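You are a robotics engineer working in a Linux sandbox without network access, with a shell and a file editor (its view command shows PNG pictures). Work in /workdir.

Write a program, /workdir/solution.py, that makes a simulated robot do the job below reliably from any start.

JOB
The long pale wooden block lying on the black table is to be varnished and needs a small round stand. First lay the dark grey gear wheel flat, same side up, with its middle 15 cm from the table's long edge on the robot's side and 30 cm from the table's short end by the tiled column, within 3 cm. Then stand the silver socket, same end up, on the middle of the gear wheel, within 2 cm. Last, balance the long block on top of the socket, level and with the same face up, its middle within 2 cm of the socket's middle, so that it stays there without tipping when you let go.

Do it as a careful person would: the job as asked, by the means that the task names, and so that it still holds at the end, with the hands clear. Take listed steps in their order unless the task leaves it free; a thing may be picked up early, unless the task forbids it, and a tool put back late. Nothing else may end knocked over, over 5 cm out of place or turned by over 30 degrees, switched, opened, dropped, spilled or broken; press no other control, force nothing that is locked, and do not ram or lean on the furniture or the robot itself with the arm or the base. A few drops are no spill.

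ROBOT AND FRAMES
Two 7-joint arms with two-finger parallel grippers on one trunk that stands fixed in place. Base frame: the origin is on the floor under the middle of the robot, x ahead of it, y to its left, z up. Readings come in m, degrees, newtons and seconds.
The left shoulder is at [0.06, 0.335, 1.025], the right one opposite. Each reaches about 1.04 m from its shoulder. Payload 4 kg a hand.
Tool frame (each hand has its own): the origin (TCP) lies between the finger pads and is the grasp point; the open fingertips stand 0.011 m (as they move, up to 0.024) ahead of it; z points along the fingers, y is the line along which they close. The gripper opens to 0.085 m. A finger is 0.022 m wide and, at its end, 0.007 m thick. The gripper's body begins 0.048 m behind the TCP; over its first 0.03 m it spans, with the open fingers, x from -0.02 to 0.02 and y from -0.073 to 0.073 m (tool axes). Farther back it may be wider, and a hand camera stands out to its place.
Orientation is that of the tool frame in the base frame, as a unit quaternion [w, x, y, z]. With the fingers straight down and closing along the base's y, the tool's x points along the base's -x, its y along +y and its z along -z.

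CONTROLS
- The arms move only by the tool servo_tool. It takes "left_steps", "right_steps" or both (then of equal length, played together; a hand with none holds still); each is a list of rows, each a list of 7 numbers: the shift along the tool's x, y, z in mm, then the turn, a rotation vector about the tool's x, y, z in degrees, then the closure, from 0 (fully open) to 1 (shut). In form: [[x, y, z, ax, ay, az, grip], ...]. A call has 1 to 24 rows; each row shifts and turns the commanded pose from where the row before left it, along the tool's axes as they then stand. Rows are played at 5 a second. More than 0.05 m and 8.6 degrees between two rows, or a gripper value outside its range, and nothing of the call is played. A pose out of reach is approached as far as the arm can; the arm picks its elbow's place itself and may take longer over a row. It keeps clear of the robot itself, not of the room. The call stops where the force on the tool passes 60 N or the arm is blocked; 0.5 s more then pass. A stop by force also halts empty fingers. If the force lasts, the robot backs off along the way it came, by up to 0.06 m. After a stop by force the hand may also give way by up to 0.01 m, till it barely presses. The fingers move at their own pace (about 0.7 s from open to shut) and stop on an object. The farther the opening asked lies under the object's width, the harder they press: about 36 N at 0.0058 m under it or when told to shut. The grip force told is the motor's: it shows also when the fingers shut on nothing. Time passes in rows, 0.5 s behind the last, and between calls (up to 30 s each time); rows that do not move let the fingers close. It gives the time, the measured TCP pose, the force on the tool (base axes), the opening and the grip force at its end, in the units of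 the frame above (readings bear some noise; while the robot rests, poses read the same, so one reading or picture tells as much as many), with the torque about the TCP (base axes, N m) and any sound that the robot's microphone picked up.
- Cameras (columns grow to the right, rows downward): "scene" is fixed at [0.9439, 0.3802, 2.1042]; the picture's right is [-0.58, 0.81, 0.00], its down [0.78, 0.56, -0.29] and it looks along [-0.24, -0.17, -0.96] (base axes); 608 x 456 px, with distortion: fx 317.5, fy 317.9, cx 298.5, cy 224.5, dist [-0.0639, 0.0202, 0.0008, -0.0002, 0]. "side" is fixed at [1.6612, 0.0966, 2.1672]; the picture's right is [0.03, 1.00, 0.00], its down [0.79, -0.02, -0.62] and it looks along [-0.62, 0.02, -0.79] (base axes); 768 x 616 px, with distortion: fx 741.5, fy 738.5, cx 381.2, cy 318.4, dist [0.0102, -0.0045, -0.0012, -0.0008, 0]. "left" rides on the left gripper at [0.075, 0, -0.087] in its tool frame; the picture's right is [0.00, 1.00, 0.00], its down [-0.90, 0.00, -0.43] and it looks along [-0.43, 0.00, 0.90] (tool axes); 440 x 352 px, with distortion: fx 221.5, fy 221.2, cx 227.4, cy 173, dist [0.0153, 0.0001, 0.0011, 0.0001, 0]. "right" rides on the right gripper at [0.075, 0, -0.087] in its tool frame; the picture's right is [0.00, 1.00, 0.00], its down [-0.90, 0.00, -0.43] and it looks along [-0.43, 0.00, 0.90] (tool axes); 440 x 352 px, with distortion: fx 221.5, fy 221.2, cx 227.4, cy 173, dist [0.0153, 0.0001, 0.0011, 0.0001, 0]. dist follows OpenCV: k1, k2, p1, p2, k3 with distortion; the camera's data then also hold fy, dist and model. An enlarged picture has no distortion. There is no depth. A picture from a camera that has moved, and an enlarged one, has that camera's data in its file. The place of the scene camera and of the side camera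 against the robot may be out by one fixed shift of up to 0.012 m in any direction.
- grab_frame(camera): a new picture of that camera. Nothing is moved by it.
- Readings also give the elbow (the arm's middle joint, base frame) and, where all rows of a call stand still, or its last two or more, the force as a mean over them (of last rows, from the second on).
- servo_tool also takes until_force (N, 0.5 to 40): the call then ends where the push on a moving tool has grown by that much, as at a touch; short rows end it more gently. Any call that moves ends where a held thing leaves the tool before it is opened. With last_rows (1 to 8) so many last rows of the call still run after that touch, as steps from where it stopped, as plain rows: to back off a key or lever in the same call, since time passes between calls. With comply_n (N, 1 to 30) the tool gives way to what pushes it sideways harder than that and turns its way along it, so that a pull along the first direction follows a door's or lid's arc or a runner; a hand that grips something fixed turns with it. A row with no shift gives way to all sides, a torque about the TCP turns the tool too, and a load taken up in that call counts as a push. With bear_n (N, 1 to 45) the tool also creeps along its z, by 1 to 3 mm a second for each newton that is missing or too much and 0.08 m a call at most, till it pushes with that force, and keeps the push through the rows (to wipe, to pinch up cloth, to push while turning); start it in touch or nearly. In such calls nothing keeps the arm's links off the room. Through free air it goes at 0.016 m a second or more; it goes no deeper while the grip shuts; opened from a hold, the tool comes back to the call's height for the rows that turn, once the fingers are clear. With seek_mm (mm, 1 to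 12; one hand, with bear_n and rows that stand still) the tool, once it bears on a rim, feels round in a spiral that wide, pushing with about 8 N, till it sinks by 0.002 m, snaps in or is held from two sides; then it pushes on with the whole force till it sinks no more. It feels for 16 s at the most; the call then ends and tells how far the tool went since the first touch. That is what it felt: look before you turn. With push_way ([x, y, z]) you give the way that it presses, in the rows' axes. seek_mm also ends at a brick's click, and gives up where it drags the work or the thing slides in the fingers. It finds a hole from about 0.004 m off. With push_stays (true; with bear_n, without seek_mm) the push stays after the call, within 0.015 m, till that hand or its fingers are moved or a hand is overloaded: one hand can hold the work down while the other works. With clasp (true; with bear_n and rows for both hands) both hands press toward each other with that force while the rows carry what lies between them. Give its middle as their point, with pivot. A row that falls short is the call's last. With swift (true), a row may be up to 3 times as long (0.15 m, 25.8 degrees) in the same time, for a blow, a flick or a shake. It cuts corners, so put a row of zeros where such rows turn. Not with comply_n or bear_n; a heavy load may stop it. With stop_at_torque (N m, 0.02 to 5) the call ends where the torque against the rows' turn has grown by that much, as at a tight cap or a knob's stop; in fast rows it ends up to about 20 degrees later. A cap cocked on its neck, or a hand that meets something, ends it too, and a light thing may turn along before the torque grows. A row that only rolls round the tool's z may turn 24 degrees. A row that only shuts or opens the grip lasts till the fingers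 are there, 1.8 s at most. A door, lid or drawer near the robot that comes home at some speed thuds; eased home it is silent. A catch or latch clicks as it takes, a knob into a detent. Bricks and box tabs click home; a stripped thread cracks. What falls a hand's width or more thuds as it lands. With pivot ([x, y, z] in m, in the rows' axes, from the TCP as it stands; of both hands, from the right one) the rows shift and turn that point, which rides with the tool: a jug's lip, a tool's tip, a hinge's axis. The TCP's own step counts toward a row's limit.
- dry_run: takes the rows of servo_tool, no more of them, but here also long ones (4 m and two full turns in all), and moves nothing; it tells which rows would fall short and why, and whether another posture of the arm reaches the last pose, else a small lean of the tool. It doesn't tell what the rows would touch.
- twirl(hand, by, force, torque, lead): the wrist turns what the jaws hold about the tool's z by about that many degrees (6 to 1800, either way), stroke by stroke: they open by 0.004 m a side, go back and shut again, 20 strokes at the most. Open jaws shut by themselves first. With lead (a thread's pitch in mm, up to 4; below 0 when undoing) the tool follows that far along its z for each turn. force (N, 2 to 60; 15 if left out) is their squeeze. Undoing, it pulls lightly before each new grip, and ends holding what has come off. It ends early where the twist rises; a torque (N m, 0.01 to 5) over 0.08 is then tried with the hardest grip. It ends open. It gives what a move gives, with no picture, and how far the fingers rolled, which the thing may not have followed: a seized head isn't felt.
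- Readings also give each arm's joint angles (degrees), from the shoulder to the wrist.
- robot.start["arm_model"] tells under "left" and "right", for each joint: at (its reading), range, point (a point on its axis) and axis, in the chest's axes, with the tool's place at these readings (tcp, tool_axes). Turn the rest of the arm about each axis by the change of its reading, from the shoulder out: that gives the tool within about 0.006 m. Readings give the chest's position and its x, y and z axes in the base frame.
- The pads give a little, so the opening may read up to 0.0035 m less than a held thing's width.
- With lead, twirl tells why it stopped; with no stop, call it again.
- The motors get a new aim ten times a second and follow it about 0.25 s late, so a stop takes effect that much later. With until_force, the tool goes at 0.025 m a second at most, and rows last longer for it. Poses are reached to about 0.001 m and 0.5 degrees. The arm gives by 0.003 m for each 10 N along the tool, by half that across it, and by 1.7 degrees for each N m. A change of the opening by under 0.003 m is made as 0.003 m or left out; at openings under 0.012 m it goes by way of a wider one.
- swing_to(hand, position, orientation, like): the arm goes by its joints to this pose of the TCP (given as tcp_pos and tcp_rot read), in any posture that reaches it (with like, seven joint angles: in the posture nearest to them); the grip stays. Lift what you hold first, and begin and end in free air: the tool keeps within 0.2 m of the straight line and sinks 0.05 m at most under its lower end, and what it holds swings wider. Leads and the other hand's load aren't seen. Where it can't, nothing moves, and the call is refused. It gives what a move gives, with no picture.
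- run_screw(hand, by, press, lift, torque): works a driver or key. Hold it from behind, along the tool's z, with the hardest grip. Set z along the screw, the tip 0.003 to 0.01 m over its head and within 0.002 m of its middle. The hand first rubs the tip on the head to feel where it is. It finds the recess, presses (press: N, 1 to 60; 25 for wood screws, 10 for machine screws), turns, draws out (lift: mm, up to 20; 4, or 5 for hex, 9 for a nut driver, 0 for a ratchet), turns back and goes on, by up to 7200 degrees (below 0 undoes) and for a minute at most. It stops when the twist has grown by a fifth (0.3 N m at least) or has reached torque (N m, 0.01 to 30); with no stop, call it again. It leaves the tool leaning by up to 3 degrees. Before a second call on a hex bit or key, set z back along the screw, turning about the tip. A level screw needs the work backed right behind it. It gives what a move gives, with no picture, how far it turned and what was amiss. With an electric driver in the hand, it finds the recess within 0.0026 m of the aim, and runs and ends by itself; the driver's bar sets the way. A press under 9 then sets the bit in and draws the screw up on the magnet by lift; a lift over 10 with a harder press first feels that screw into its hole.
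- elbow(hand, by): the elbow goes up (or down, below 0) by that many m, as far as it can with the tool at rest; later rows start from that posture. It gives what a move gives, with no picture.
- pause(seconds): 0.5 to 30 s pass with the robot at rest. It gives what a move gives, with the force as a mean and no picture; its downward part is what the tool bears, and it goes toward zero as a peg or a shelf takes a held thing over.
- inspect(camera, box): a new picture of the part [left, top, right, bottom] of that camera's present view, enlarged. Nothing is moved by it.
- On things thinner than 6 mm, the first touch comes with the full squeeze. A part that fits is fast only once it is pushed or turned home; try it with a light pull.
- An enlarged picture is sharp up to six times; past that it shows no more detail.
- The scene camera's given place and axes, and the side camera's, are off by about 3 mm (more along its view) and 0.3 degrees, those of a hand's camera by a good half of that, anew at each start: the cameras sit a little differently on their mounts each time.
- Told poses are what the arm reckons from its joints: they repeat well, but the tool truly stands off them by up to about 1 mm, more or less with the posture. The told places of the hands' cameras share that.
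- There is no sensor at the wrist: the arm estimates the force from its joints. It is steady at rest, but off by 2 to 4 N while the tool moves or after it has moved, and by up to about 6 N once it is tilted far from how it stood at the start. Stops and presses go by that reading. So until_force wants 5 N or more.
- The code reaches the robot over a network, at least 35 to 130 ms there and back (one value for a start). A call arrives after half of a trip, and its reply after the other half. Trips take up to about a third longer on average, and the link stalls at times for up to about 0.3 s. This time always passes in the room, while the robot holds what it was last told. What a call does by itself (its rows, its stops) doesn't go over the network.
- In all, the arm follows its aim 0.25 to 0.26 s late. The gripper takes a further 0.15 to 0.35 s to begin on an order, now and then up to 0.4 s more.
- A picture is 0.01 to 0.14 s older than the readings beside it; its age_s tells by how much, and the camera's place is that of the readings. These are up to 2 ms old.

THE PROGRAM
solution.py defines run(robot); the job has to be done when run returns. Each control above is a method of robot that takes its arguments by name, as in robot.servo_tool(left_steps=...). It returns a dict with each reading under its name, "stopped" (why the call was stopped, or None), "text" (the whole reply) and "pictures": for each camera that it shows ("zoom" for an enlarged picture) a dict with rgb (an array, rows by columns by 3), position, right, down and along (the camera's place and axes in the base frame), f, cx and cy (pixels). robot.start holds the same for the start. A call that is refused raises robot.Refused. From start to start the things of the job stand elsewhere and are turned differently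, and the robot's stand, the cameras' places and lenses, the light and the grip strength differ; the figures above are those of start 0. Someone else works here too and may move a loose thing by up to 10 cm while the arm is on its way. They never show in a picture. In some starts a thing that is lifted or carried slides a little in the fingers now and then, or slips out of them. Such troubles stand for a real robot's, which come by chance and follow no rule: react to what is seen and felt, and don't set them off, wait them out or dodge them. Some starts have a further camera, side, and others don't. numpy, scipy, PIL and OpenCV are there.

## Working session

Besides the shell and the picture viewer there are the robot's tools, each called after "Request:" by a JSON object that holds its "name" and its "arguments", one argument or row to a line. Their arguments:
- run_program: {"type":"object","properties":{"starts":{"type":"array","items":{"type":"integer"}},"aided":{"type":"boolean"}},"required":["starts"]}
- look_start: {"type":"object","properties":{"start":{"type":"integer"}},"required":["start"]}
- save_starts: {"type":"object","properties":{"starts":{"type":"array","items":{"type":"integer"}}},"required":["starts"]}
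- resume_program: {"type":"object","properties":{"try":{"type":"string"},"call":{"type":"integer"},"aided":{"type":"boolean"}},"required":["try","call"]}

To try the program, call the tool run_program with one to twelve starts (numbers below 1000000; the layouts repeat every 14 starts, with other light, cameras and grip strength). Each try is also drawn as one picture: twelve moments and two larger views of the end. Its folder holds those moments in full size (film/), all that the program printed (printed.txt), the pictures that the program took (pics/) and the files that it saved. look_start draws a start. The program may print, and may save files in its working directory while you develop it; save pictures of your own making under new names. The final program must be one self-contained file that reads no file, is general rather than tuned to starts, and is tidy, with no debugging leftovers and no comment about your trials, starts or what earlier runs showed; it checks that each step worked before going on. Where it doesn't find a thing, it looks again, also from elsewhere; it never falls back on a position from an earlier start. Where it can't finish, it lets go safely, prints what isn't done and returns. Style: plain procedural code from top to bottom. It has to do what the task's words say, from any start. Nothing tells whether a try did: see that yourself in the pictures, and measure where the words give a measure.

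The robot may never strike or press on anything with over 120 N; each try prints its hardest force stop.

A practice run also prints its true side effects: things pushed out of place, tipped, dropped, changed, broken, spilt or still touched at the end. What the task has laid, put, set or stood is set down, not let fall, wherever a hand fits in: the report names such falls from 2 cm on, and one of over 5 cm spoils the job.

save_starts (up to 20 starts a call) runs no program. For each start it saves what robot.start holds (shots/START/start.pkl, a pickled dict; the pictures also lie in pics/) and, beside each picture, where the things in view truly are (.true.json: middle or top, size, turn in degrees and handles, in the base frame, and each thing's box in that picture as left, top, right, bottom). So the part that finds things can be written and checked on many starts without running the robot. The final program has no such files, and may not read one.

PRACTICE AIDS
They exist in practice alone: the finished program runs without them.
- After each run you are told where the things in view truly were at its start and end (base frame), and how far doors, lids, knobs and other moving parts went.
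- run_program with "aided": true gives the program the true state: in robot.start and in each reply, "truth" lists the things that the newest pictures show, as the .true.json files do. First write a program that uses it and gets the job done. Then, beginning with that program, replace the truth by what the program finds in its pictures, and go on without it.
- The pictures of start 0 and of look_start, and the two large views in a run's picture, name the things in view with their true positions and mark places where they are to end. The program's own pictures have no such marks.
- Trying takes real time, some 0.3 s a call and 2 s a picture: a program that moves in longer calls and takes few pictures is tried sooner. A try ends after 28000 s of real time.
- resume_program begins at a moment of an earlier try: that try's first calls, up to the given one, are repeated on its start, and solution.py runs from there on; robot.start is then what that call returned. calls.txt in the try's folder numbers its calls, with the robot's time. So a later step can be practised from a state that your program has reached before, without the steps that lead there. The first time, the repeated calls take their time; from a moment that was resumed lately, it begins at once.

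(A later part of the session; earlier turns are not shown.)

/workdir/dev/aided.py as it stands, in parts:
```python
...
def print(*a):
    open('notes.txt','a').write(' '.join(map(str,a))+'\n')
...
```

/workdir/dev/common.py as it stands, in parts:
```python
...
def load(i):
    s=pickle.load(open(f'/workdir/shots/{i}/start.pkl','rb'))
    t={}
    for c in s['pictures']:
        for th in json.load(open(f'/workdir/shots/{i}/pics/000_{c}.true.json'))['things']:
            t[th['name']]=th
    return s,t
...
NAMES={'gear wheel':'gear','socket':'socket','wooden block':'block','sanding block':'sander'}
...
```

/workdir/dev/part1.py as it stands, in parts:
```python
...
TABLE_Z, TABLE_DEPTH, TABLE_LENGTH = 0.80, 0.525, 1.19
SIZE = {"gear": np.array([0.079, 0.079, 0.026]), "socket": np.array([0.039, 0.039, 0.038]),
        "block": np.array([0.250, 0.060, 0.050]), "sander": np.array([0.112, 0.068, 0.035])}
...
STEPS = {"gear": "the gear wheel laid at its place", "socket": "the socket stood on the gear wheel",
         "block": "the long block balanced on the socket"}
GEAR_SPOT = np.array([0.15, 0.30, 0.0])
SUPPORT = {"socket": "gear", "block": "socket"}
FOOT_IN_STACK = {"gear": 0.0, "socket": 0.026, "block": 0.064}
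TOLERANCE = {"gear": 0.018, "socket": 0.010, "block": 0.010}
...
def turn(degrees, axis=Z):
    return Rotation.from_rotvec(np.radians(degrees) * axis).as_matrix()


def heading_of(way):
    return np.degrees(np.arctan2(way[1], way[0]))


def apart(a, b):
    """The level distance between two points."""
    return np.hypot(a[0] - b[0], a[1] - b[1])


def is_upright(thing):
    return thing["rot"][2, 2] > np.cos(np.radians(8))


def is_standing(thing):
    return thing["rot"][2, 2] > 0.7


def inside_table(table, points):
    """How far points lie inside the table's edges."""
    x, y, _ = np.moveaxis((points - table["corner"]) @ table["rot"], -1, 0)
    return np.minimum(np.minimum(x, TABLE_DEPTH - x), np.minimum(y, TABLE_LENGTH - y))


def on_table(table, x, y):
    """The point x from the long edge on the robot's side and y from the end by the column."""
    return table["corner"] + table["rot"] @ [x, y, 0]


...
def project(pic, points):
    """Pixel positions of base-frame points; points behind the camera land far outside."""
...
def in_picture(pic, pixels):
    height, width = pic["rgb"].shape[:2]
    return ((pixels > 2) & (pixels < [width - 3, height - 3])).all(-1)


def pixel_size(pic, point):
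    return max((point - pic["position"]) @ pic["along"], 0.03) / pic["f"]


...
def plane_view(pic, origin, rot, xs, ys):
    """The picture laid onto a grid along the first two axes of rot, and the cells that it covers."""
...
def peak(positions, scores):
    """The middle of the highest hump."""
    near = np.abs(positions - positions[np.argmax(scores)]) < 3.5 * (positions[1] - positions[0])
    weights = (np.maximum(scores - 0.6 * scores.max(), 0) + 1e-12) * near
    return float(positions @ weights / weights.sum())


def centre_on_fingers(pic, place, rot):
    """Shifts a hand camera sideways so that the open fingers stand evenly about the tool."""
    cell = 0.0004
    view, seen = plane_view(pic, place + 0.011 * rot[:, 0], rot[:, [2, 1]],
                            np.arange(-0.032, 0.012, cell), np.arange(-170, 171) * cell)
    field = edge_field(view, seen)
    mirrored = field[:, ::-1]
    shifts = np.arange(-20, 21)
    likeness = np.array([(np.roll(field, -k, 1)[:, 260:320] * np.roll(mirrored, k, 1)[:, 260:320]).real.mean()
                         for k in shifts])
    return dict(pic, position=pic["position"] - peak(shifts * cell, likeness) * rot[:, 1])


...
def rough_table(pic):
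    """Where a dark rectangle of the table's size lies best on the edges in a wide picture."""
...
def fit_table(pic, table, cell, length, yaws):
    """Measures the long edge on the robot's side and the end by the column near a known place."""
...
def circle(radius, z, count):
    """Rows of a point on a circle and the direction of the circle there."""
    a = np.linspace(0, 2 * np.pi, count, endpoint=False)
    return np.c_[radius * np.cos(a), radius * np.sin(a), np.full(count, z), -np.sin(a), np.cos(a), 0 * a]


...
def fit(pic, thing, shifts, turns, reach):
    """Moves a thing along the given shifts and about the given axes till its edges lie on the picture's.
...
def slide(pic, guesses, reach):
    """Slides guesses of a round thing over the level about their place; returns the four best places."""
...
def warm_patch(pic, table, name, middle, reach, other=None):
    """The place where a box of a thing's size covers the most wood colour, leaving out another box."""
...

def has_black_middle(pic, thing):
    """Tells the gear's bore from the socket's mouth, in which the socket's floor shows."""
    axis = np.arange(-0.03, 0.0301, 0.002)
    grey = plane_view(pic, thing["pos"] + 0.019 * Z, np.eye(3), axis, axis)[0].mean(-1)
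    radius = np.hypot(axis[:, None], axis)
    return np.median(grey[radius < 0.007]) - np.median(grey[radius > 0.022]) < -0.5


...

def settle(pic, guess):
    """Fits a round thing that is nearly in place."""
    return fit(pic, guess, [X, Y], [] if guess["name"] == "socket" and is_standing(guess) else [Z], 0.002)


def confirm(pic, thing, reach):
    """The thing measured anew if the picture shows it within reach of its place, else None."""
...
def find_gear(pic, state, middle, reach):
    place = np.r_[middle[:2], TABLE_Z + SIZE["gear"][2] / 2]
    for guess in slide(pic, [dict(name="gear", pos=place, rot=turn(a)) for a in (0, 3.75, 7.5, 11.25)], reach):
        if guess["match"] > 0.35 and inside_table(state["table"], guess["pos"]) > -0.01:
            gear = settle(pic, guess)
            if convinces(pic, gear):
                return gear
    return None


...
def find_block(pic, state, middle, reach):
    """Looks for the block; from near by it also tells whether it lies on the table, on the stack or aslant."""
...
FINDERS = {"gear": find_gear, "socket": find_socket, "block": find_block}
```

View /workdir/dev/out/a.png

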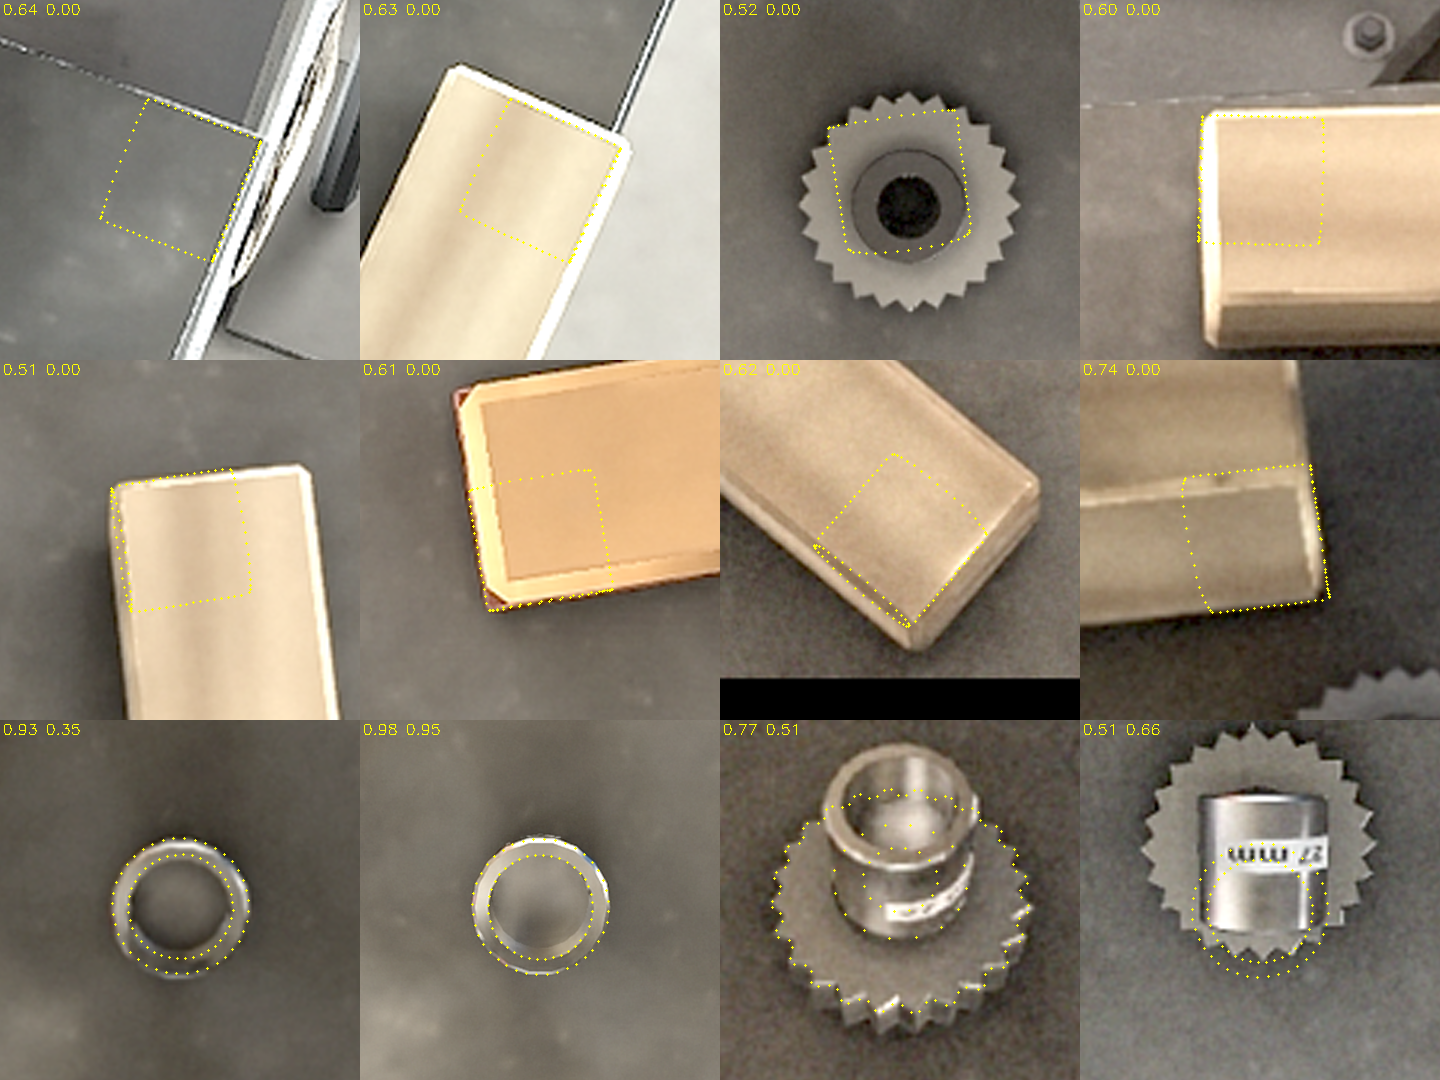

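```bash
cd /workdir && python3 - <<'EOF'
s=open('dev/part1.py').read()
a=s.index('def has_black_middle'); b=s.index('def settle')
s=s[:a]+'''def looks_like_socket(pic, thing):
    """A standing socket shows its floor where the gear has a black bore; a lying one glints without colour."""
    axis = np.arange(-0.032, 0.0321, 0.002)
    view = plane_view(pic, thing["pos"] + (0.019 if is_standing(thing) else 0.0) * Z, np.eye(3), axis, axis)[0]
    radius = np.hypot(axis[:, None], axis)
    view = view - np.median(view[radius > 0.028], 0)
    if np.median(view[radius < 0.007]) < -0.5:
        return False
    body = view[radius < 0.017]
    warmth = np.median(body[:, 0] - body[:, 2])
    return is_standing(thing) or (warmth < 0.12 and np.ptp(np.percentile(body.mean(1), [5, 95])) > 0.45)


def convinces(pic, thing):
    if thing["name"] != "socket":
        return thing["outline"] > 0.6
    if is_standing(thing):
        clear = thing["details"] > 0.3 and thing["outline"] + thing["details"] + 2 * thing["match"] > 2.2
    else:
        clear = thing["outline"] + thing["match"] > 1.0
    return clear and looks_like_socket(pic, thing)


'''+s[b:]
s=s.replace('if guess["match"] > 0.35 and inside_table','if guess["match"] > 0.25 and inside_table')
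open('dev/part1.py','w').write(s)
EOF
cat > dev/part2.py <<'EOF'


# ---------------------------------------------------------------- the arms and what is in their way

SHOULDER = {"left": np.array([0.06, 0.335, 1.025]), "right": np.array([0.06, -0.335, 1.025])}
UPPER_ARM, FOREARM, WRIST_TO_TOOL, REACH = 0.4208, 0.3143, 0.3095, 0.722
CAMERA_PLACE, CAMERA_LOOK = np.array([0.075, 0.0, -0.087]), np.array([-0.43, 0.0, 0.90])
FULLY_OPEN = 0.085
OPENING = {"gear": 0.085, "socket": 0.068, "block": 0.085}
TIPS_OVER_FOOT = {"gear": 0.004, "socket": 0.005, "block": 0.016}
MASS = {"gear": 0.6, "socket": 0.2, "block": 0.45}
LOAD_LIMIT = 3.42
CARRY_GAP = 0.02
TRAVEL_Z = TABLE_Z + 0.18


def axes(pose):
    (ch, ct), (sh, st) = np.cos(np.radians(pose[3:])), np.sin(np.radians(pose[3:]))
    return np.array([[ct * ch, sh, st * ch], [ct * sh, -ch, st * sh], [st, 0, -ct]])


def shifted(pose, shift):
    return np.r_[pose[:3] + shift, pose[3:]]


def backed_off(pose, distance):
    return shifted(pose, -distance * axes(pose)[:, 2])


def fingertip(width):
    """How far the fingertips stand ahead of the tool point at an opening."""
    return 0.057 * np.sqrt(1 - ((width / 2 - 0.005) / 0.057) ** 2) - 0.032


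def wrist_of(pose):
    return backed_off(pose, WRIST_TO_TOOL)[:3]


def stretch(hand, pose):
    return np.linalg.norm(wrist_of(pose) - SHOULDER[hand])


def within_reach(hand, pose):
    """The pose, drawn toward the shoulder if it lies too far out."""
    while stretch(hand, pose) > REACH - 0.01:
        inward = (SHOULDER[hand] - wrist_of(pose)) * [1, 1, 0]
        pose = shifted(pose, 0.005 * inward / np.linalg.norm(inward))
    return pose


def elbows_of(hand, pose):
    """The elbow at its highest, and swung to either side as the arm may choose."""
    length = stretch(hand, pose)
    out = (wrist_of(pose) - SHOULDER[hand]) / length
    up = (Z - out[2] * out) / np.sqrt(1 - out[2] ** 2)
    side = np.array([out[1], -out[0], 0]) / np.sqrt(1 - out[2] ** 2)
    along = min((UPPER_ARM ** 2 - FOREARM ** 2 + length ** 2) / (2 * length), UPPER_ARM)
    swing = np.array([[0.0], [-0.7], [0.7]])
    return SHOULDER[hand] + along * out + np.sqrt(UPPER_ARM ** 2 - along ** 2) * (np.cos(swing) * up + np.sin(swing) * side)


def shoulder_load(hand, pose, name):
    """The moment of the arm and a held thing about the shoulder, in kg m."""
    levers = [apart(point, SHOULDER[hand]) for point in (elbows_of(hand, pose)[0], wrist_of(pose), pose)]
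    return np.dot([1.85, 2.1, 1.02 + MASS[name]], levers)


def arm_balls(hand, pose, width):
    """Middles and radii of balls that stand for the fingers, the hand, its camera and the arm."""
    tip, half = fingertip(width), width / 2
    balls = [(0, 0, -0.07, 0.022), (0, 0, -0.11, 0.042), (0, 0, -0.16, 0.045), (0, 0, -0.21, 0.045),
             (0, 0, -0.26, 0.048), (0.075, 0, -0.1, 0.035)]
    for side in (-1, 1):
        balls += [(0, side * (half + 0.012), -0.055, 0.021), (0, side * 0.05, -0.075, 0.023), (0.06, side * 0.025, -0.165, 0.03)]
        for x in (-0.007, 0.007):
            balls += [(x, side * (half + 0.004), tip - 0.004, 0.0045), (x, side * (half + 0.006), tip - 0.02, 0.006),
                      (x, side * (half + 0.012), tip - 0.04, 0.011)]
    balls, elbows = np.array(balls), elbows_of(hand, pose)
    links = [elbows + share * (end - elbows) for end in (SHOULDER[hand], wrist_of(pose)) for share in (0, 0.25, 0.5, 0.75)]
    links = np.vstack(links + [wrist_of(pose)])
    return np.vstack([pose[:3] + balls[:, :3] @ axes(pose).T, links]), np.r_[balls[:, 3], np.full(len(links), 0.06)]


def half_height(thing):
    if thing["name"] == "block":
        return np.abs(thing["rot"][2]) @ SIZE["block"] / 2
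    return SIZE[thing["name"]][2] / 2


def underside(thing):
    """Points that span what a thing stands on."""
    size = SIZE[thing["name"]]
    if thing["name"] == "block":
        grid = np.array([[x, y, -0.5] for x in np.linspace(-0.5, 0.5, 13) for y in (-0.5, 0, 0.5)])
        return thing["pos"] + (grid * size) @ thing["rot"].T
    return thing["pos"] + np.vstack([circle(size[0] / 2, -size[2] / 2, 12)[:, :3], -size[2] / 2 * Z])


def obstacle(pos, top, margin, rounding=0.0, half=(0, 0), heading=0.0):
    """An upright prism over a rounded rectangle."""
    return dict(pos=pos, top=top, margin=margin, rounding=rounding, half=np.array(half), rot=turn(heading)[:2, :2])


def obstacle_of(thing):
    size, top = SIZE[thing["name"]], thing["pos"][2] + half_height(thing)
    if thing["name"] in ("block", "sander"):
        return obstacle(thing["pos"], top, 0.003, half=size[:2] / 2, heading=heading_of(thing["rot"][:, 0]))
    return obstacle(thing["pos"], top, 0.002, rounding=size[0] / 2 if is_standing(thing) else 0.024)


def level_gap(points, prism):
    beyond = np.abs((points[..., :2] - prism["pos"][:2]) @ prism["rot"]) - prism["half"]
    return np.linalg.norm(np.maximum(beyond, 0), axis=-1) - prism["rounding"]


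def rest_pose(state, hand):
    """Where a hand waits: short of the table, clear of the column and out of the other's way."""
    y = 0.40 if hand == "left" else max(-0.335, min(state["table"]["corner"][1] + 0.08, -0.1))
    return np.array([0.06 + np.sqrt(0.34 ** 2 - (y - SHOULDER[hand][1]) ** 2), y, TABLE_Z + 0.26, 0, 0])


def obstacles(state, hand, without=()):
    """The things on the table, the column beyond its end and the other hand at rest."""
    table = state["table"]
    other = rest_pose(state, "left" if hand == "right" else "right")
    return [obstacle_of(thing) for name, thing in state["things"].items() if name not in without] + [
        obstacle(on_table(table, 0.26, -0.34), 3.0, 0.02, half=(0.26, 0.25), heading=heading_of(table["rot"][:, 0])),
        obstacle(other[:3] + 0.02 * X, 3.0, 0.0, rounding=0.09)]


def strain(hand, pose, width, prisms):
    """How awkward and cramped a pose is; infinite if it is out of reach or touches something."""
    length = stretch(hand, pose)
    roll = pose[3] - heading_of(wrist_of(pose) - SHOULDER[hand])
    if not 0.33 < length < REACH or abs(roll) > 140:
        return np.inf
    bend = np.degrees(np.arccos((wrist_of(pose) - elbows_of(hand, pose)[0]) @ axes(pose)[:, 2] / FOREARM * 0.999))
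    points, radii = arm_balls(hand, pose, width)
    if bend > 108 or (points[:, 2] - radii)[radii > 0.02].min() < TABLE_Z + 0.006:
        return np.inf
    cost = (max(length - 0.66, 0) / 0.03) ** 2 + (roll / 90) ** 2 + (roll * np.sin(np.radians(pose[4])) / 30) ** 2
    cost += max(30 - bend, 0) / 10
    for prism in prisms:
        gaps = np.hypot(np.maximum(level_gap(points, prism), 0), np.maximum(points[:, 2] - prism["top"], 0)) - radii
        if gaps.min() < prism["margin"]:
            return np.inf
        cost += 4 * max(1 - (gaps.min() - prism["margin"]) / 0.035, 0) ** 2
    return cost


# ---------------------------------------------------------------- planning

def goal_of(state, name):
    """Where the middle of a thing's foot is to be."""
    below = state["things"][SUPPORT[name]]["pos"] if name in SUPPORT else on_table(state["table"], *GEAR_SPOT)
    return np.r_[below[:2], TABLE_Z + FOOT_IN_STACK[name]]


def is_done(state, name):
    """Whether a thing and all under it have been measured from near by and found in place."""
    thing = state["things"].get(name)
    if thing is None or not thing.get("measured") or (name in SUPPORT and not is_done(state, SUPPORT[name])):
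        return False
    foot, goal = thing["pos"] - half_height(thing) * Z, goal_of(state, name)
    return is_upright(thing) and apart(foot, goal) < TOLERANCE[name] and abs(foot[2] - goal[2]) < 0.012


def held_thing(plan, pose):
    return dict(name=plan["name"], pos=pose[:3] + axes(pose) @ plan["offset"], rot=axes(pose) @ plan["rot"])


def placing_pose(plan, spot, heading, tilt):
    """The pose in which the held thing's foot comes down on a spot."""
    thing = held_thing(plan, np.array([0, 0, 0, heading, tilt]))
    return np.r_[spot + half_height(thing) * Z - thing["pos"], heading, tilt]


def grasps_of(thing):
    """Ways to take a thing, each with its pose, its opening, how the thing then sits in the hand and a cost."""
    name, width = thing["name"], SIZE[thing["name"]][1]
    if name == "block":
        axis = heading_of(thing["rot"][:, 0])
        ways = [(axis + k, skew) for k in (-180, 0, 180) for skew in (-14, -7, 0, 7, 14)]
    elif is_standing(thing):
        ways = [(heading, 0) for heading in range(-120, 121, 10)]
    else:
        axis = heading_of(thing["rot"][:, 2])
        ways = [(axis + k, skew) for k in range(-270, 271, 90) for skew in (-24, -12, 0, 12, 24)]
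    fits = [(OPENING[name], 0.0, 0.0)] + ([] if name == "gear" else [(width + 0.012, 0.013, 6.0)])
    for tilt in range(-20, 41 if name == "block" else 71, 5):
        cos, sin = np.cos(np.radians(tilt)), np.sin(np.radians(tilt))
        rise = fingertip(width) * cos + 0.011 * abs(sin) + TIPS_OVER_FOOT[name] - SIZE[name][2] / 2
        for heading, skew in ways:
            for opening, higher, cost in fits:
                ahead = turn(heading + skew) @ X * (fingertip(width) - 0.015) * sin
                pose = np.r_[thing["pos"] - ahead + (rise + higher) * Z, heading + skew, tilt]
                yield dict(name=name, grasp=pose, opening=opening, offset=(thing["pos"] - pose[:3]) @ axes(pose),
                           rot=axes(pose).T @ turn(skew) @ thing["rot"],
                           cost=cost + (skew / 6) ** 2 + (tilt / (25 if tilt > 0 else 12)) ** 2)


def placing_tilts(plan):
    """Tilts at which the held thing may be set down, the best first, with what each costs."""
    tilt, up = plan["grasp"][4], plan["rot"][:, 2]
    upright = round(np.degrees(np.arctan2(up[0], -up[2])))
    lean = (upright - tilt + 180) % 360 - 180
    if abs(up[1]) < 0.5 and abs(lean) < 45:
        return [(tilt + lean, 0.0)]
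    if abs(up[1]) < 0.5:
        return [(tilt + 90 * way, 0.0) for way in (1, -1) if abs(lean) > 135 or way * lean > 0] + [(tilt, 40.0)]
    return [(tilt, 40.0)]


def best_place(state, plan, spots, tilt, prisms):
    """The easiest pose for setting the held thing down on one of the spots, and its cost."""
    best_cost, best = np.inf, None
    for rank, spot in enumerate(spots):
        around = [prism for prism in prisms if prism["top"] > spot[2] + 0.004]
        for heading in range(-120, 121, 10):
            pose = placing_pose(plan, spot, heading, tilt)
            cost = 0.3 * rank + ((heading - plan["grasp"][3]) / 90) ** 2
            if cost < best_cost:
                cost += strain(plan["hand"], pose, plan["opening"], around)
            if cost < best_cost:
                cost += 0.3 * strain(plan["hand"], backed_off(pose, 0.05), plan["opening"], around)
                foot = underside(held_thing(plan, pose))
                free = all(level_gap(foot, prism).min() > 0.008 for prism in around)
                if free and cost < best_cost and inside_table(state["table"], foot).min() > 0.01:
                    best_cost, best = cost, pose
    return best_cost, best


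def spare_spots(state, name):
    """A few free spots within easy reach, away from the stack."""
    stack = on_table(state["table"], *GEAR_SPOT)
    prisms = [obstacle_of(thing) for other, thing in state["things"].items() if other != name]
    room = SIZE[name][1] / 2 + 0.05
    spots = [on_table(state["table"], x, y) for x in np.arange(0.08, 0.4, 0.05) for y in np.arange(0.1, 0.8, 0.05)]
    spots = [spot for spot in spots if apart(spot, stack) > room + 0.06 and all(level_gap(spot, p) > room for p in prisms)]
    spots.sort(key=lambda spot: apart(spot, [0.6, 0.0]) + 0.3 * apart(spot, state["things"][name]["pos"]))
    return spots[:16:2]


def keep_free(state):
    return obstacle(on_table(state["table"], *GEAR_SPOT), TABLE_Z + 0.005, 0.0, rounding=0.08)


def plan_move(state, name, to_goal, without=()):
    """The easiest way to take a thing and bring it to its goal or else to a spare spot, or None."""
    thing = state["things"][name]
    spots = [goal_of(state, name)] if to_goal else spare_spots(state, name)
    foot = thing["pos"][2] - half_height(thing)
    prisms = {hand: obstacles(state, hand, (name,) + without) for hand in SHOULDER}
    options = {}
    for hand in SHOULDER:
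        around = [prism for prism in prisms[hand] if prism["top"] > foot + 0.004]
        for way in grasps_of(thing):
            cost = way["cost"] + strain(hand, way["grasp"], way["opening"], around)
            if cost == np.inf:
                continue
            cost += 0.3 * strain(hand, backed_off(way["grasp"], 0.05), way["opening"], around)
            cost += (max(shoulder_load(hand, way["grasp"], name) - 3.25, 0) / 0.15) ** 2
            if state["working"] is not None:
                cost += 1.5 if hand != state["working"] else min(np.hypot(*(way["grasp"] - state["pose"][hand])[3:]) / 40, 1.0)
            for tilt, extra in placing_tilts(way):
                key = (hand, way["grasp"][4], tilt, way["opening"])
                if -20 <= tilt <= 70 and cost + extra < options.get(key, dict(cost=np.inf))["cost"]:
                    options[key] = dict(way, hand=hand, tilt=tilt, cost=cost + extra, to_goal=to_goal)
    best = dict(cost=np.inf)
    for plan in sorted(options.values(), key=lambda option: option["cost"]):
        if plan["cost"] < best["cost"]:
            around = prisms[plan["hand"]] + ([] if to_goal else [keep_free(state)])
            cost, place = best_place(state, plan, spots, plan["tilt"], around)
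            if plan["cost"] + cost < best["cost"]:
                best = dict(plan, place=place, cost=plan["cost"] + cost)
    return best if best["cost"] < np.inf else None


def lies_on(state, upper, lower):
    things = state["things"]
    return (upper != lower and upper in things and things[upper]["pos"][2] > things[lower]["pos"][2] + 0.02
            and level_gap(underside(things[lower]), obstacle_of(things[upper])).min() <= 0)


def choose_plan(state, name):
    """The next move toward a step: the step itself, or else setting something aside first."""
    for upper in reversed(list(STEPS)):
        if lies_on(state, upper, name):
            return plan_move(state, upper, False)
    if is_standing(state["things"][name]):
        plan = plan_move(state, name, True)
        if plan is not None:
            return plan
        for other in STEPS:
            if other != name and other in state["things"] and not is_done(state, other):
                if plan_move(state, name, True, (other,)) is not None:
                    return plan_move(state, other, False)
    return plan_move(state, name, False)


def between(start, end, step):
    """Poses after start up to end, at most a step and six degrees apart."""
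    count = max(np.linalg.norm(end[:3] - start[:3]) / step, np.hypot(*(end[3:] - start[3:])) / 6, 1)
    return list(np.linspace(start, end, int(np.ceil(count)) + 1)[1:])


def rise_needed(plan, pose, prisms):
    """How far a pose must rise for the hand and the held thing to pass over all that is near."""
    foot = underside(held_thing(plan, pose))
    points, radii = arm_balls(plan["hand"], pose, SIZE[plan["name"]][1])
    rise = -np.inf
    for prism in prisms:
        lows = np.r_[foot[level_gap(foot, prism) < 0.015, 2] - CARRY_GAP,
                     (points[:, 2] - radii)[level_gap(points, prism) - radii < 0.012] - 0.012]
        rise = max(rise, prism["top"] - lows.min(initial=np.inf))
    return rise


def route(state, plan, start, end, load_limit):
    """A way for a held thing that stays low over the table and, where it can, goes round other things.

    Where the shoulder could not lift the thing, it is drawn along the table.
    """
    hand, name = plan["hand"], plan["name"]
    prisms = obstacles(state, hand, (name,))
    best_cost, best = np.inf, None
    for dx, dy in [(dx, dy) for dx in np.linspace(-0.18, 0.18, 7) for dy in np.linspace(-0.18, 0.18, 7)]:
        via = shifted((start + end) / 2, [dx, dy, 0])
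        via[2:] = start[2:] + (end[2:] - start[2:]) * apart(start, via) / (apart(start, via) + apart(via, end) + 1e-9)
        poses = np.array([start] + between(start, via, 0.02) + between(via, end, 0.02))
        things = [held_thing(plan, pose) for pose in poses]
        low = poses[:, 2] + [TABLE_Z + CARRY_GAP - thing["pos"][2] + half_height(thing) for thing in things]
        heights = np.maximum(low, poses[:, 2] + [rise_needed(plan, pose, prisms) for pose in poses])
        heavy = np.array([shoulder_load(hand, pose, name) > load_limit for pose in poses])
        lengths = np.array([stretch(hand, pose) for pose in poses])
        at_edge = inside_table(state["table"], np.array([thing["pos"] for thing in things])) < 0.05
        costs = (1 + (40 + 1000 * heavy) * (heights - low) + 3 * (heights > low) + 6 * at_edge + 5 * heavy
                 + 100 * ((lengths > REACH + 0.004) | (lengths < 0.3)))
        if costs.sum() < best_cost:
            heights = np.minimum(heights, low + 0.12)
            heights[[0, -1]] = np.maximum(heights[[0, -1]], [start[2], end[2]])
            steps = np.abs(np.arange(len(poses))[:, None] - np.arange(len(poses)))
            poses[:, 2] = np.where(heavy, low - CARRY_GAP + 0.003, (heights - 0.02 * np.maximum(steps - 1, 0)).max(1))
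            best_cost, best = costs.sum(), poses
    return best


def viewpoint(plan, pose):
    """Where the hand's camera has the whole of a thing in view before it is taken or after it is let go."""
    if plan["name"] == "block":
        return within_reach(plan["hand"], shifted(backed_off(pose, 0.18), 0.02 * axes(pose)[:, 0]))
    return within_reach(plan["hand"], backed_off(pose, 0.10))


def lookout(state, point):
    """A hand and a pose for looking down on a point of the table, or None."""
    best_cost, best = np.inf, None
    for hand in SHOULDER:
        prisms = obstacles(state, hand)
        for heading in range(-60, 61, 20):
            for tilt in range(0, 51, 10):
                rot = axes(np.array([0, 0, 0, heading, tilt]))
                pose = np.r_[point - rot @ (CAMERA_PLACE + 0.34 * CAMERA_LOOK), heading, tilt]
                cost = strain(hand, pose, FULLY_OPEN, prisms) + (heading / 40) ** 2 + ((tilt - 15) / 25) ** 2
                if cost < best_cost:
                    best_cost, best = cost, (hand, pose)
    return best


# ---------------------------------------------------------------- moving

def tool_frame(state, hand):
    w, x, y, z = state["reading"][hand + "_tcp_rot"]
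    return np.array(state["reading"][hand + "_tcp_pos"]), Rotation.from_quat([x, y, z, w]).as_matrix()


def grip_width(state, hand):
    return state["reading"][hand + "_grip_width"]


def note_pose(state, hand, about_heading):
    place, rot = tool_frame(state, hand)
    heading = about_heading + (heading_of(rot[:, 1]) + 90 - about_heading + 180) % 360 - 180
    state["pose"][hand] = np.r_[place, heading, np.degrees(np.arctan2(rot[2, 0], -rot[2, 2]))]


def follow(robot, state, hand, poses, step=0.03, **guard):
    """Takes the tool through the poses; returns why it stopped short, or None."""
    path = [state["pose"][hand]]
    for pose in poses:
        path += between(path[-1], pose, step)
    for first in range(1, len(path), 24):
        part, rows = path[first:first + 24], []
        place, rot = tool_frame(state, hand)
        for pose in part:
            spin = Rotation.from_matrix(rot.T @ axes(pose)).as_rotvec(degrees=True)
            spin *= 8.4 / max(np.linalg.norm(spin), 8.4)
            rows.append(np.r_[1000 * (pose[:3] - place) @ rot, spin, 1 - state["opening"][hand] / FULLY_OPEN].tolist())
            place, rot = pose[:3], rot @ Rotation.from_rotvec(spin, degrees=True).as_matrix()
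        state["reading"] = robot.servo_tool(**{hand + "_steps": rows}, **guard)
        note_pose(state, hand, part[len(part) // 2][3])
        if state["reading"]["stopped"]:
            return state["reading"]["stopped"]
    return "out of reach" if np.linalg.norm(state["pose"][hand][:3] - path[-1][:3]) > 0.01 else None


def set_opening(robot, state, hand, opening):
    state["opening"][hand] = opening
    state["reading"] = robot.servo_tool(**{hand + "_steps": [[0, 0, 0, 0, 0, 0, 1 - opening / FULLY_OPEN]]})
    note_pose(state, hand, state["pose"][hand][3])


def overhead(hand, pose):
    return within_reach(hand, shifted(pose, max(TRAVEL_Z - pose[2], 0) * Z))


def park(robot, state):
    """Brings the working hand back to its rest."""
    hand, state["working"] = state["working"], None
    if hand is not None:
        follow(robot, state, hand, [overhead(hand, state["pose"][hand])])
        state["opening"][hand] = FULLY_OPEN
        follow(robot, state, hand, [rest_pose(state, hand)], 0.04)


def travel(robot, state, hand, pose, opening):
    """Takes an empty hand to a pose, over the top of the things unless it is near already."""
    if state["working"] != hand:
        park(robot, state)
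    state["working"], state["opening"][hand] = hand, opening
    here = state["pose"][hand]
    way = [] if is_near(here, pose) else [overhead(hand, here), overhead(hand, pose)]
    return follow(robot, state, hand, way + [pose], 0.035)


def is_near(pose, other):
    return np.linalg.norm(pose[:3] - other[:3]) < 0.04 and np.hypot(*(pose[3:] - other[3:])) < 16


# ---------------------------------------------------------------- looking

def tidy_picture(state, camera, pic):
    """The picture with arrays for its axes, and its camera's place corrected as far as that is known."""
    pic = dict(pic, **{key: np.array(pic[key], float) for key in ("position", "right", "down", "along")})
    return dict(pic, position=pic["position"] + state["camera_shift"].get(camera, 0.0))


def picture(robot, state, camera):
    pic = robot.grab_frame(camera=camera)["pictures"][camera]
    if camera in SHOULDER and grip_width(state, camera) > FULLY_OPEN - 0.002:
        state["camera_shift"][camera] = 0.0
        state["camera_shift"][camera] = finger_offset(tidy_picture(state, camera, pic), *tool_frame(state, camera))
    elif camera in SHOULDER:
        state["camera_shift"][camera] = 0.0
    return dict(tidy_picture(state, camera, pic), camera=camera)


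def enlarge(robot, state, pic, point, span):
    """A sharper picture of a span round a point; the picture itself if that would not fit into it."""
    height, width = pic["rgb"].shape[:2]
    half = np.array([width / height, 1]) * span / 2 / pixel_size(pic, point)
    middle = project(pic, point)
    if half[1] > height / 2 - 2 or not in_picture(pic, middle):
        return pic
    middle = np.clip(middle, half, [width, height] - half)
    reply = robot.inspect(camera=pic["camera"], box=np.r_[middle - half, middle + half].astype(int).tolist())
    return tidy_picture(state, pic["camera"], reply["pictures"]["zoom"])


def find_table(robot, state):
    """Measures the table's corner with a hand's camera, and sets the fixed cameras right by it."""
    seen = {}
    for camera in state["fixed_cameras"]:
        pic = picture(robot, state, camera)
        table = fit_table(pic, state["table"], 0.003, 1.0, np.arange(-1.5, 1.6, 0.25))
        if table is not None:
            seen[camera] = table
    state["table"] = next(iter(seen.values()), state["table"])
    for x, y in ((0.02, 0.14), (0.08, 0.20), (0.0, 0.08)):
        view = lookout(state, on_table(state["table"], x, y))
        if view is None:
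            continue
        travel(robot, state, *view, FULLY_OPEN)
        table = fit_table(picture(robot, state, view[0]), state["table"], 0.0015, 0.3, [0.0])
        if table is not None:
            state["table"] = table
            for camera, rough in seen.items():
                state["camera_shift"][camera] = table["corner"] - rough["corner"]
            return True
    return bool(seen)


def look_for(robot, state, name, point, reach):
    """Looks for a thing about a point with the working hand's camera, and notes it if it is there."""
    pic = picture(robot, state, state["working"])
    thing = None if name == "block" else FINDERS[name](enlarge(robot, state, pic, point, 0.13), state, point, 0.03)
    thing = thing or FINDERS[name](pic, state, point, reach)
    if thing is not None:
        state["things"][name] = dict(thing, measured=True)
    return thing is not None


def look_again(robot, state, name):
    """Measures a thing from where the working hand is; forgets its place if it is not there."""
    point = state["things"][name]["pos"]
    if look_for(robot, state, name, point, 0.14):
        return True
    if not state["things"].pop(name).get("measured"):
        state["mistaken"].append((name, point))
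    return False


def search_points(state, earlier):
    """Points spread over the table, beginning where a thing was last."""
    points = [on_table(state["table"], x, y) for y in (0.42, 0.14, 0.70, 1.0) for x in (0.14, 0.39)]
    if earlier is None:
        return points
    return [earlier["pos"]] + sorted(points, key=lambda point: apart(point, earlier["pos"]))


def search_from_afar(robot, state, pic, name, earlier):
    """Looks for a thing in a fixed camera: first where it was, then all over the table."""
    if earlier is not None:
        near = pic if name == "block" else enlarge(robot, state, pic, earlier["pos"], 0.3)
        if confirm(near, earlier, 0.015) is not None:
            return earlier
    if name == "block":
        return find_block(pic, state, on_table(state["table"], TABLE_DEPTH / 2, TABLE_LENGTH / 2), 0.55)
    doubtful = []
    for point in search_points(state, earlier):
        thing = FINDERS[name](enlarge(robot, state, pic, point, 0.42), state, point, 0.17)
        if thing is not None and not any(name == other and apart(spot, thing["pos"]) < 0.02 for other, spot in state["mistaken"]):
            if is_standing(thing):
                return thing
            doubtful.append(thing)
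    return max(doubtful, key=lambda thing: thing["outline"] + thing["match"], default=None)


def survey(robot, state):
    """Brings the places of all things up to date with the fixed cameras, the hands being at rest."""
    park(robot, state)
    things, pics = state["things"], {}
    for name in ("block", "gear", "socket"):
        earlier, thing = things.get(name), None
        if earlier and name != "block" and "block" in things and level_gap(earlier["pos"], obstacle_of(things["block"])) < 0.01:
            continue
        for camera in state["fixed_cameras"]:
            if thing is None:
                pics[camera] = pics.get(camera) or picture(robot, state, camera)
                thing = search_from_afar(robot, state, pics[camera], name, earlier)
        things.pop(name, None)
        if thing is not None:
            things[name] = thing
    middle = on_table(state["table"], TABLE_DEPTH / 2, TABLE_LENGTH / 2) + SIZE["sander"][2] / 2 * Z
    sander = warm_patch(pics["scene"], state["table"], "sander", middle, 0.55, things.get("block"))
    if sander["match"] > 0.7:
        things["sander"] = sander


def search_with_hands(robot, state, name, points):
    for point in points:
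        view = lookout(state, point)
        if view is not None:
            travel(robot, state, *view, FULLY_OPEN)
            if look_for(robot, state, name, point, 0.19):
                return True
    return False


# ---------------------------------------------------------------- taking, carrying and setting down

def is_holding(state, plan):
    return -0.006 < grip_width(state, plan["hand"]) - SIZE[plan["name"]][1] < 0.004


def close_in(robot, state, plan):
    """Brings the fingers round the thing, checking on the way that it stays put, and grips it."""
    hand, name = plan["hand"], plan["name"]
    state["opening"][hand] = plan["opening"]
    thing, grasp = state["things"][name], plan["grasp"]
    stop = follow(robot, state, hand, [backed_off(grasp, 0.08 if name == "block" else 0.05)], 0.015)
    seen = None if stop else confirm(close_picture(robot, state, hand, thing), thing, 0.01)
    if seen is not None:
        grasp = shifted(grasp, seen["pos"] - thing["pos"])
        stop = follow(robot, state, hand, [grasp], 0.005, until_force=10)
        if stop and np.linalg.norm(state["pose"][hand][:3] - grasp[:3]) < 0.004:
            stop = None
        if not stop and confirm(close_picture(robot, state, hand, seen), seen, 0.012) is not None:
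            set_opening(robot, state, hand, 0.0)
            if is_holding(state, plan):
                return True
            set_opening(robot, state, hand, plan["opening"])
    follow(robot, state, hand, [backed_off(state["pose"][hand], 0.04), viewpoint(plan, grasp)], 0.015)
    return False


def close_picture(robot, state, hand, thing):
    pic = picture(robot, state, hand)
    return enlarge(robot, state, pic, thing["pos"], 0.09) if thing["name"] == "socket" else pic


def pick_up(robot, state, step):
    """Takes what has to be moved next for a step; returns the plan for it, or None with the hand empty."""
    just_seen = None
    for _ in range(8):
        plan = choose_plan(state, step)
        if plan is None:
            unsure = [name for name in STEPS if name in state["things"] and not state["things"][name].get("measured")]
            if not any([search_with_hands(robot, state, name, [state["things"][name]["pos"]]) for name in unsure]):
                return None
        else:
            hand, name, view = plan["hand"], plan["name"], viewpoint(plan, plan["grasp"])
            if just_seen == (hand, name) and is_near(state["pose"][hand], view):
                if close_in(robot, state, plan):
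                    return plan
            else:
                travel(robot, state, hand, view, plan["opening"])
            if not look_again(robot, state, name):
                return None
            just_seen = (hand, name)
        if is_done(state, step):
            return None
    return None


def carry(robot, state, plan, end):
    """Takes the held thing to a pose; tells whether it got there, still held."""
    hand = plan["hand"]
    for load_limit in (LOAD_LIMIT, LOAD_LIMIT - 0.15, LOAD_LIMIT - 0.3):
        stop = follow(robot, state, hand, route(state, plan, state["pose"][hand], end, load_limit), 0.021)
        if not stop or "blocked" not in stop:
            break
    return not stop and is_holding(state, plan)


def measure_hold(pic, state, plan):
    """Notes how far the held thing has slid in the fingers; tells whether it is still held well."""
    pose = state["pose"][plan["hand"]]
    thing, sideways = held_thing(plan, pose), axes(pose)[:, 1]
    fits = []
    for drop in np.arange(0, 0.03, 0.006):
        guess = dict(thing, pos=thing["pos"] - drop * Z)
        if plan["name"] == "block":
            fits.append(fit(pic, guess, [sideways, Z], [sideways, Z], 0.004))
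        else:
            fits.append(fit(pic, slide(pic, [guess], 0.01)[0], [X, Y, Z], [], 0.0015))
    seen = max(fits, key=lambda thing: thing["score"] + thing.get("match", 0))
    plan["offset"] = (seen["pos"] - pose[:3]) @ axes(pose) * [1, 0, 1]
    pitch = np.degrees(np.arcsin(seen["rot"][:, 2] @ np.cross(Z, sideways)))
    if abs(pitch) > 2:
        plan["rot"] = axes(pose).T @ turn(pitch, -sideways) @ turn(heading_of(thing["rot"][:, 0]))
    return seen["outline"] > 0.5 and abs(pitch) < 10


def line_up(robot, state, plan):
    """Halts beside the support to measure it and the hold anew; tells whether all is fit for setting down."""
    hand, support, place = plan["hand"], SUPPORT[plan["name"]], plan["place"]
    aside = 0.10 if plan["name"] == "block" else 0.07
    halts = [shifted(place, turn(place[3]) @ [-0.05, side * aside, CARRY_GAP]) for side in (1, -1)]
    prisms = obstacles(state, hand, (plan["name"],))
    halt = min(halts, key=lambda pose: apart(pose, state["pose"][hand]) + 0.03 * min(strain(hand, pose, 0.06, prisms), 50))
    if not carry(robot, state, plan, within_reach(hand, halt)):
        return False
    if not look_again(robot, state, support) or not is_done(state, support):
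        return False
    if not measure_hold(close_picture(robot, state, hand, held_thing(plan, state["pose"][hand])), state, plan):
        return False
    plan["place"] = placing_pose(plan, goal_of(state, plan["name"]), place[3], placing_tilts(plan)[0][0])
    return True


def set_down(robot, state, plan):
    """Carries the thing over its place and lowers it till it bears; tells whether it did so about there."""
    hand, place = plan["hand"], plan["place"]
    if not carry(robot, state, plan, shifted(place, CARRY_GAP * Z)):
        return False
    for _ in range(2):
        stop = follow(robot, state, hand, [shifted(place, -0.008 * Z)], 0.0012, until_force=6)
        early = state["pose"][hand][2] - place[2]
        if not is_touch(stop) or early < 0.006:
            break
    return is_touch(stop) and early < 0.018 and is_holding(state, plan)


def is_touch(stop):
    return stop is not None and "force" in stop


def let_go(robot, state, hand):
    """Lowers whatever may be left between the fingers till it bears, opens them and rises."""
    set_opening(robot, state, hand, 0.0)
    pose = state["pose"][hand]
    if grip_width(state, hand) > 0.005:
        follow(robot, state, hand, [np.r_[pose[:2], TABLE_Z + 0.01, pose[3:]]], 0.002, until_force=6)
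        set_opening(robot, state, hand, min(grip_width(state, hand) + 0.02, FULLY_OPEN))
    follow(robot, state, hand, [within_reach(hand, backed_off(state["pose"][hand], 0.06))], 0.015)
    set_opening(robot, state, hand, FULLY_OPEN)


def deliver(robot, state, plan):
    """Sets the held thing down at its place, or on a spare spot if that will not do, and looks at it there."""
    hand, name = plan["hand"], plan["name"]
    on_stack = plan["to_goal"] and name in SUPPORT
    bears = (not on_stack or line_up(robot, state, plan)) and set_down(robot, state, plan)
    if not bears and is_holding(state, plan) and "left the tool" not in (state["reading"]["stopped"] or ""):
        prisms = obstacles(state, hand, (name,)) + [keep_free(state)]
        plan["place"] = best_place(state, plan, spare_spots(state, name), plan["place"][4], prisms)[1]
        bears = plan["place"] is not None and set_down(robot, state, plan)
    state["things"][name] = held_thing(plan, state["pose"][hand])
    if bears:
        set_opening(robot, state, hand, plan["opening"])
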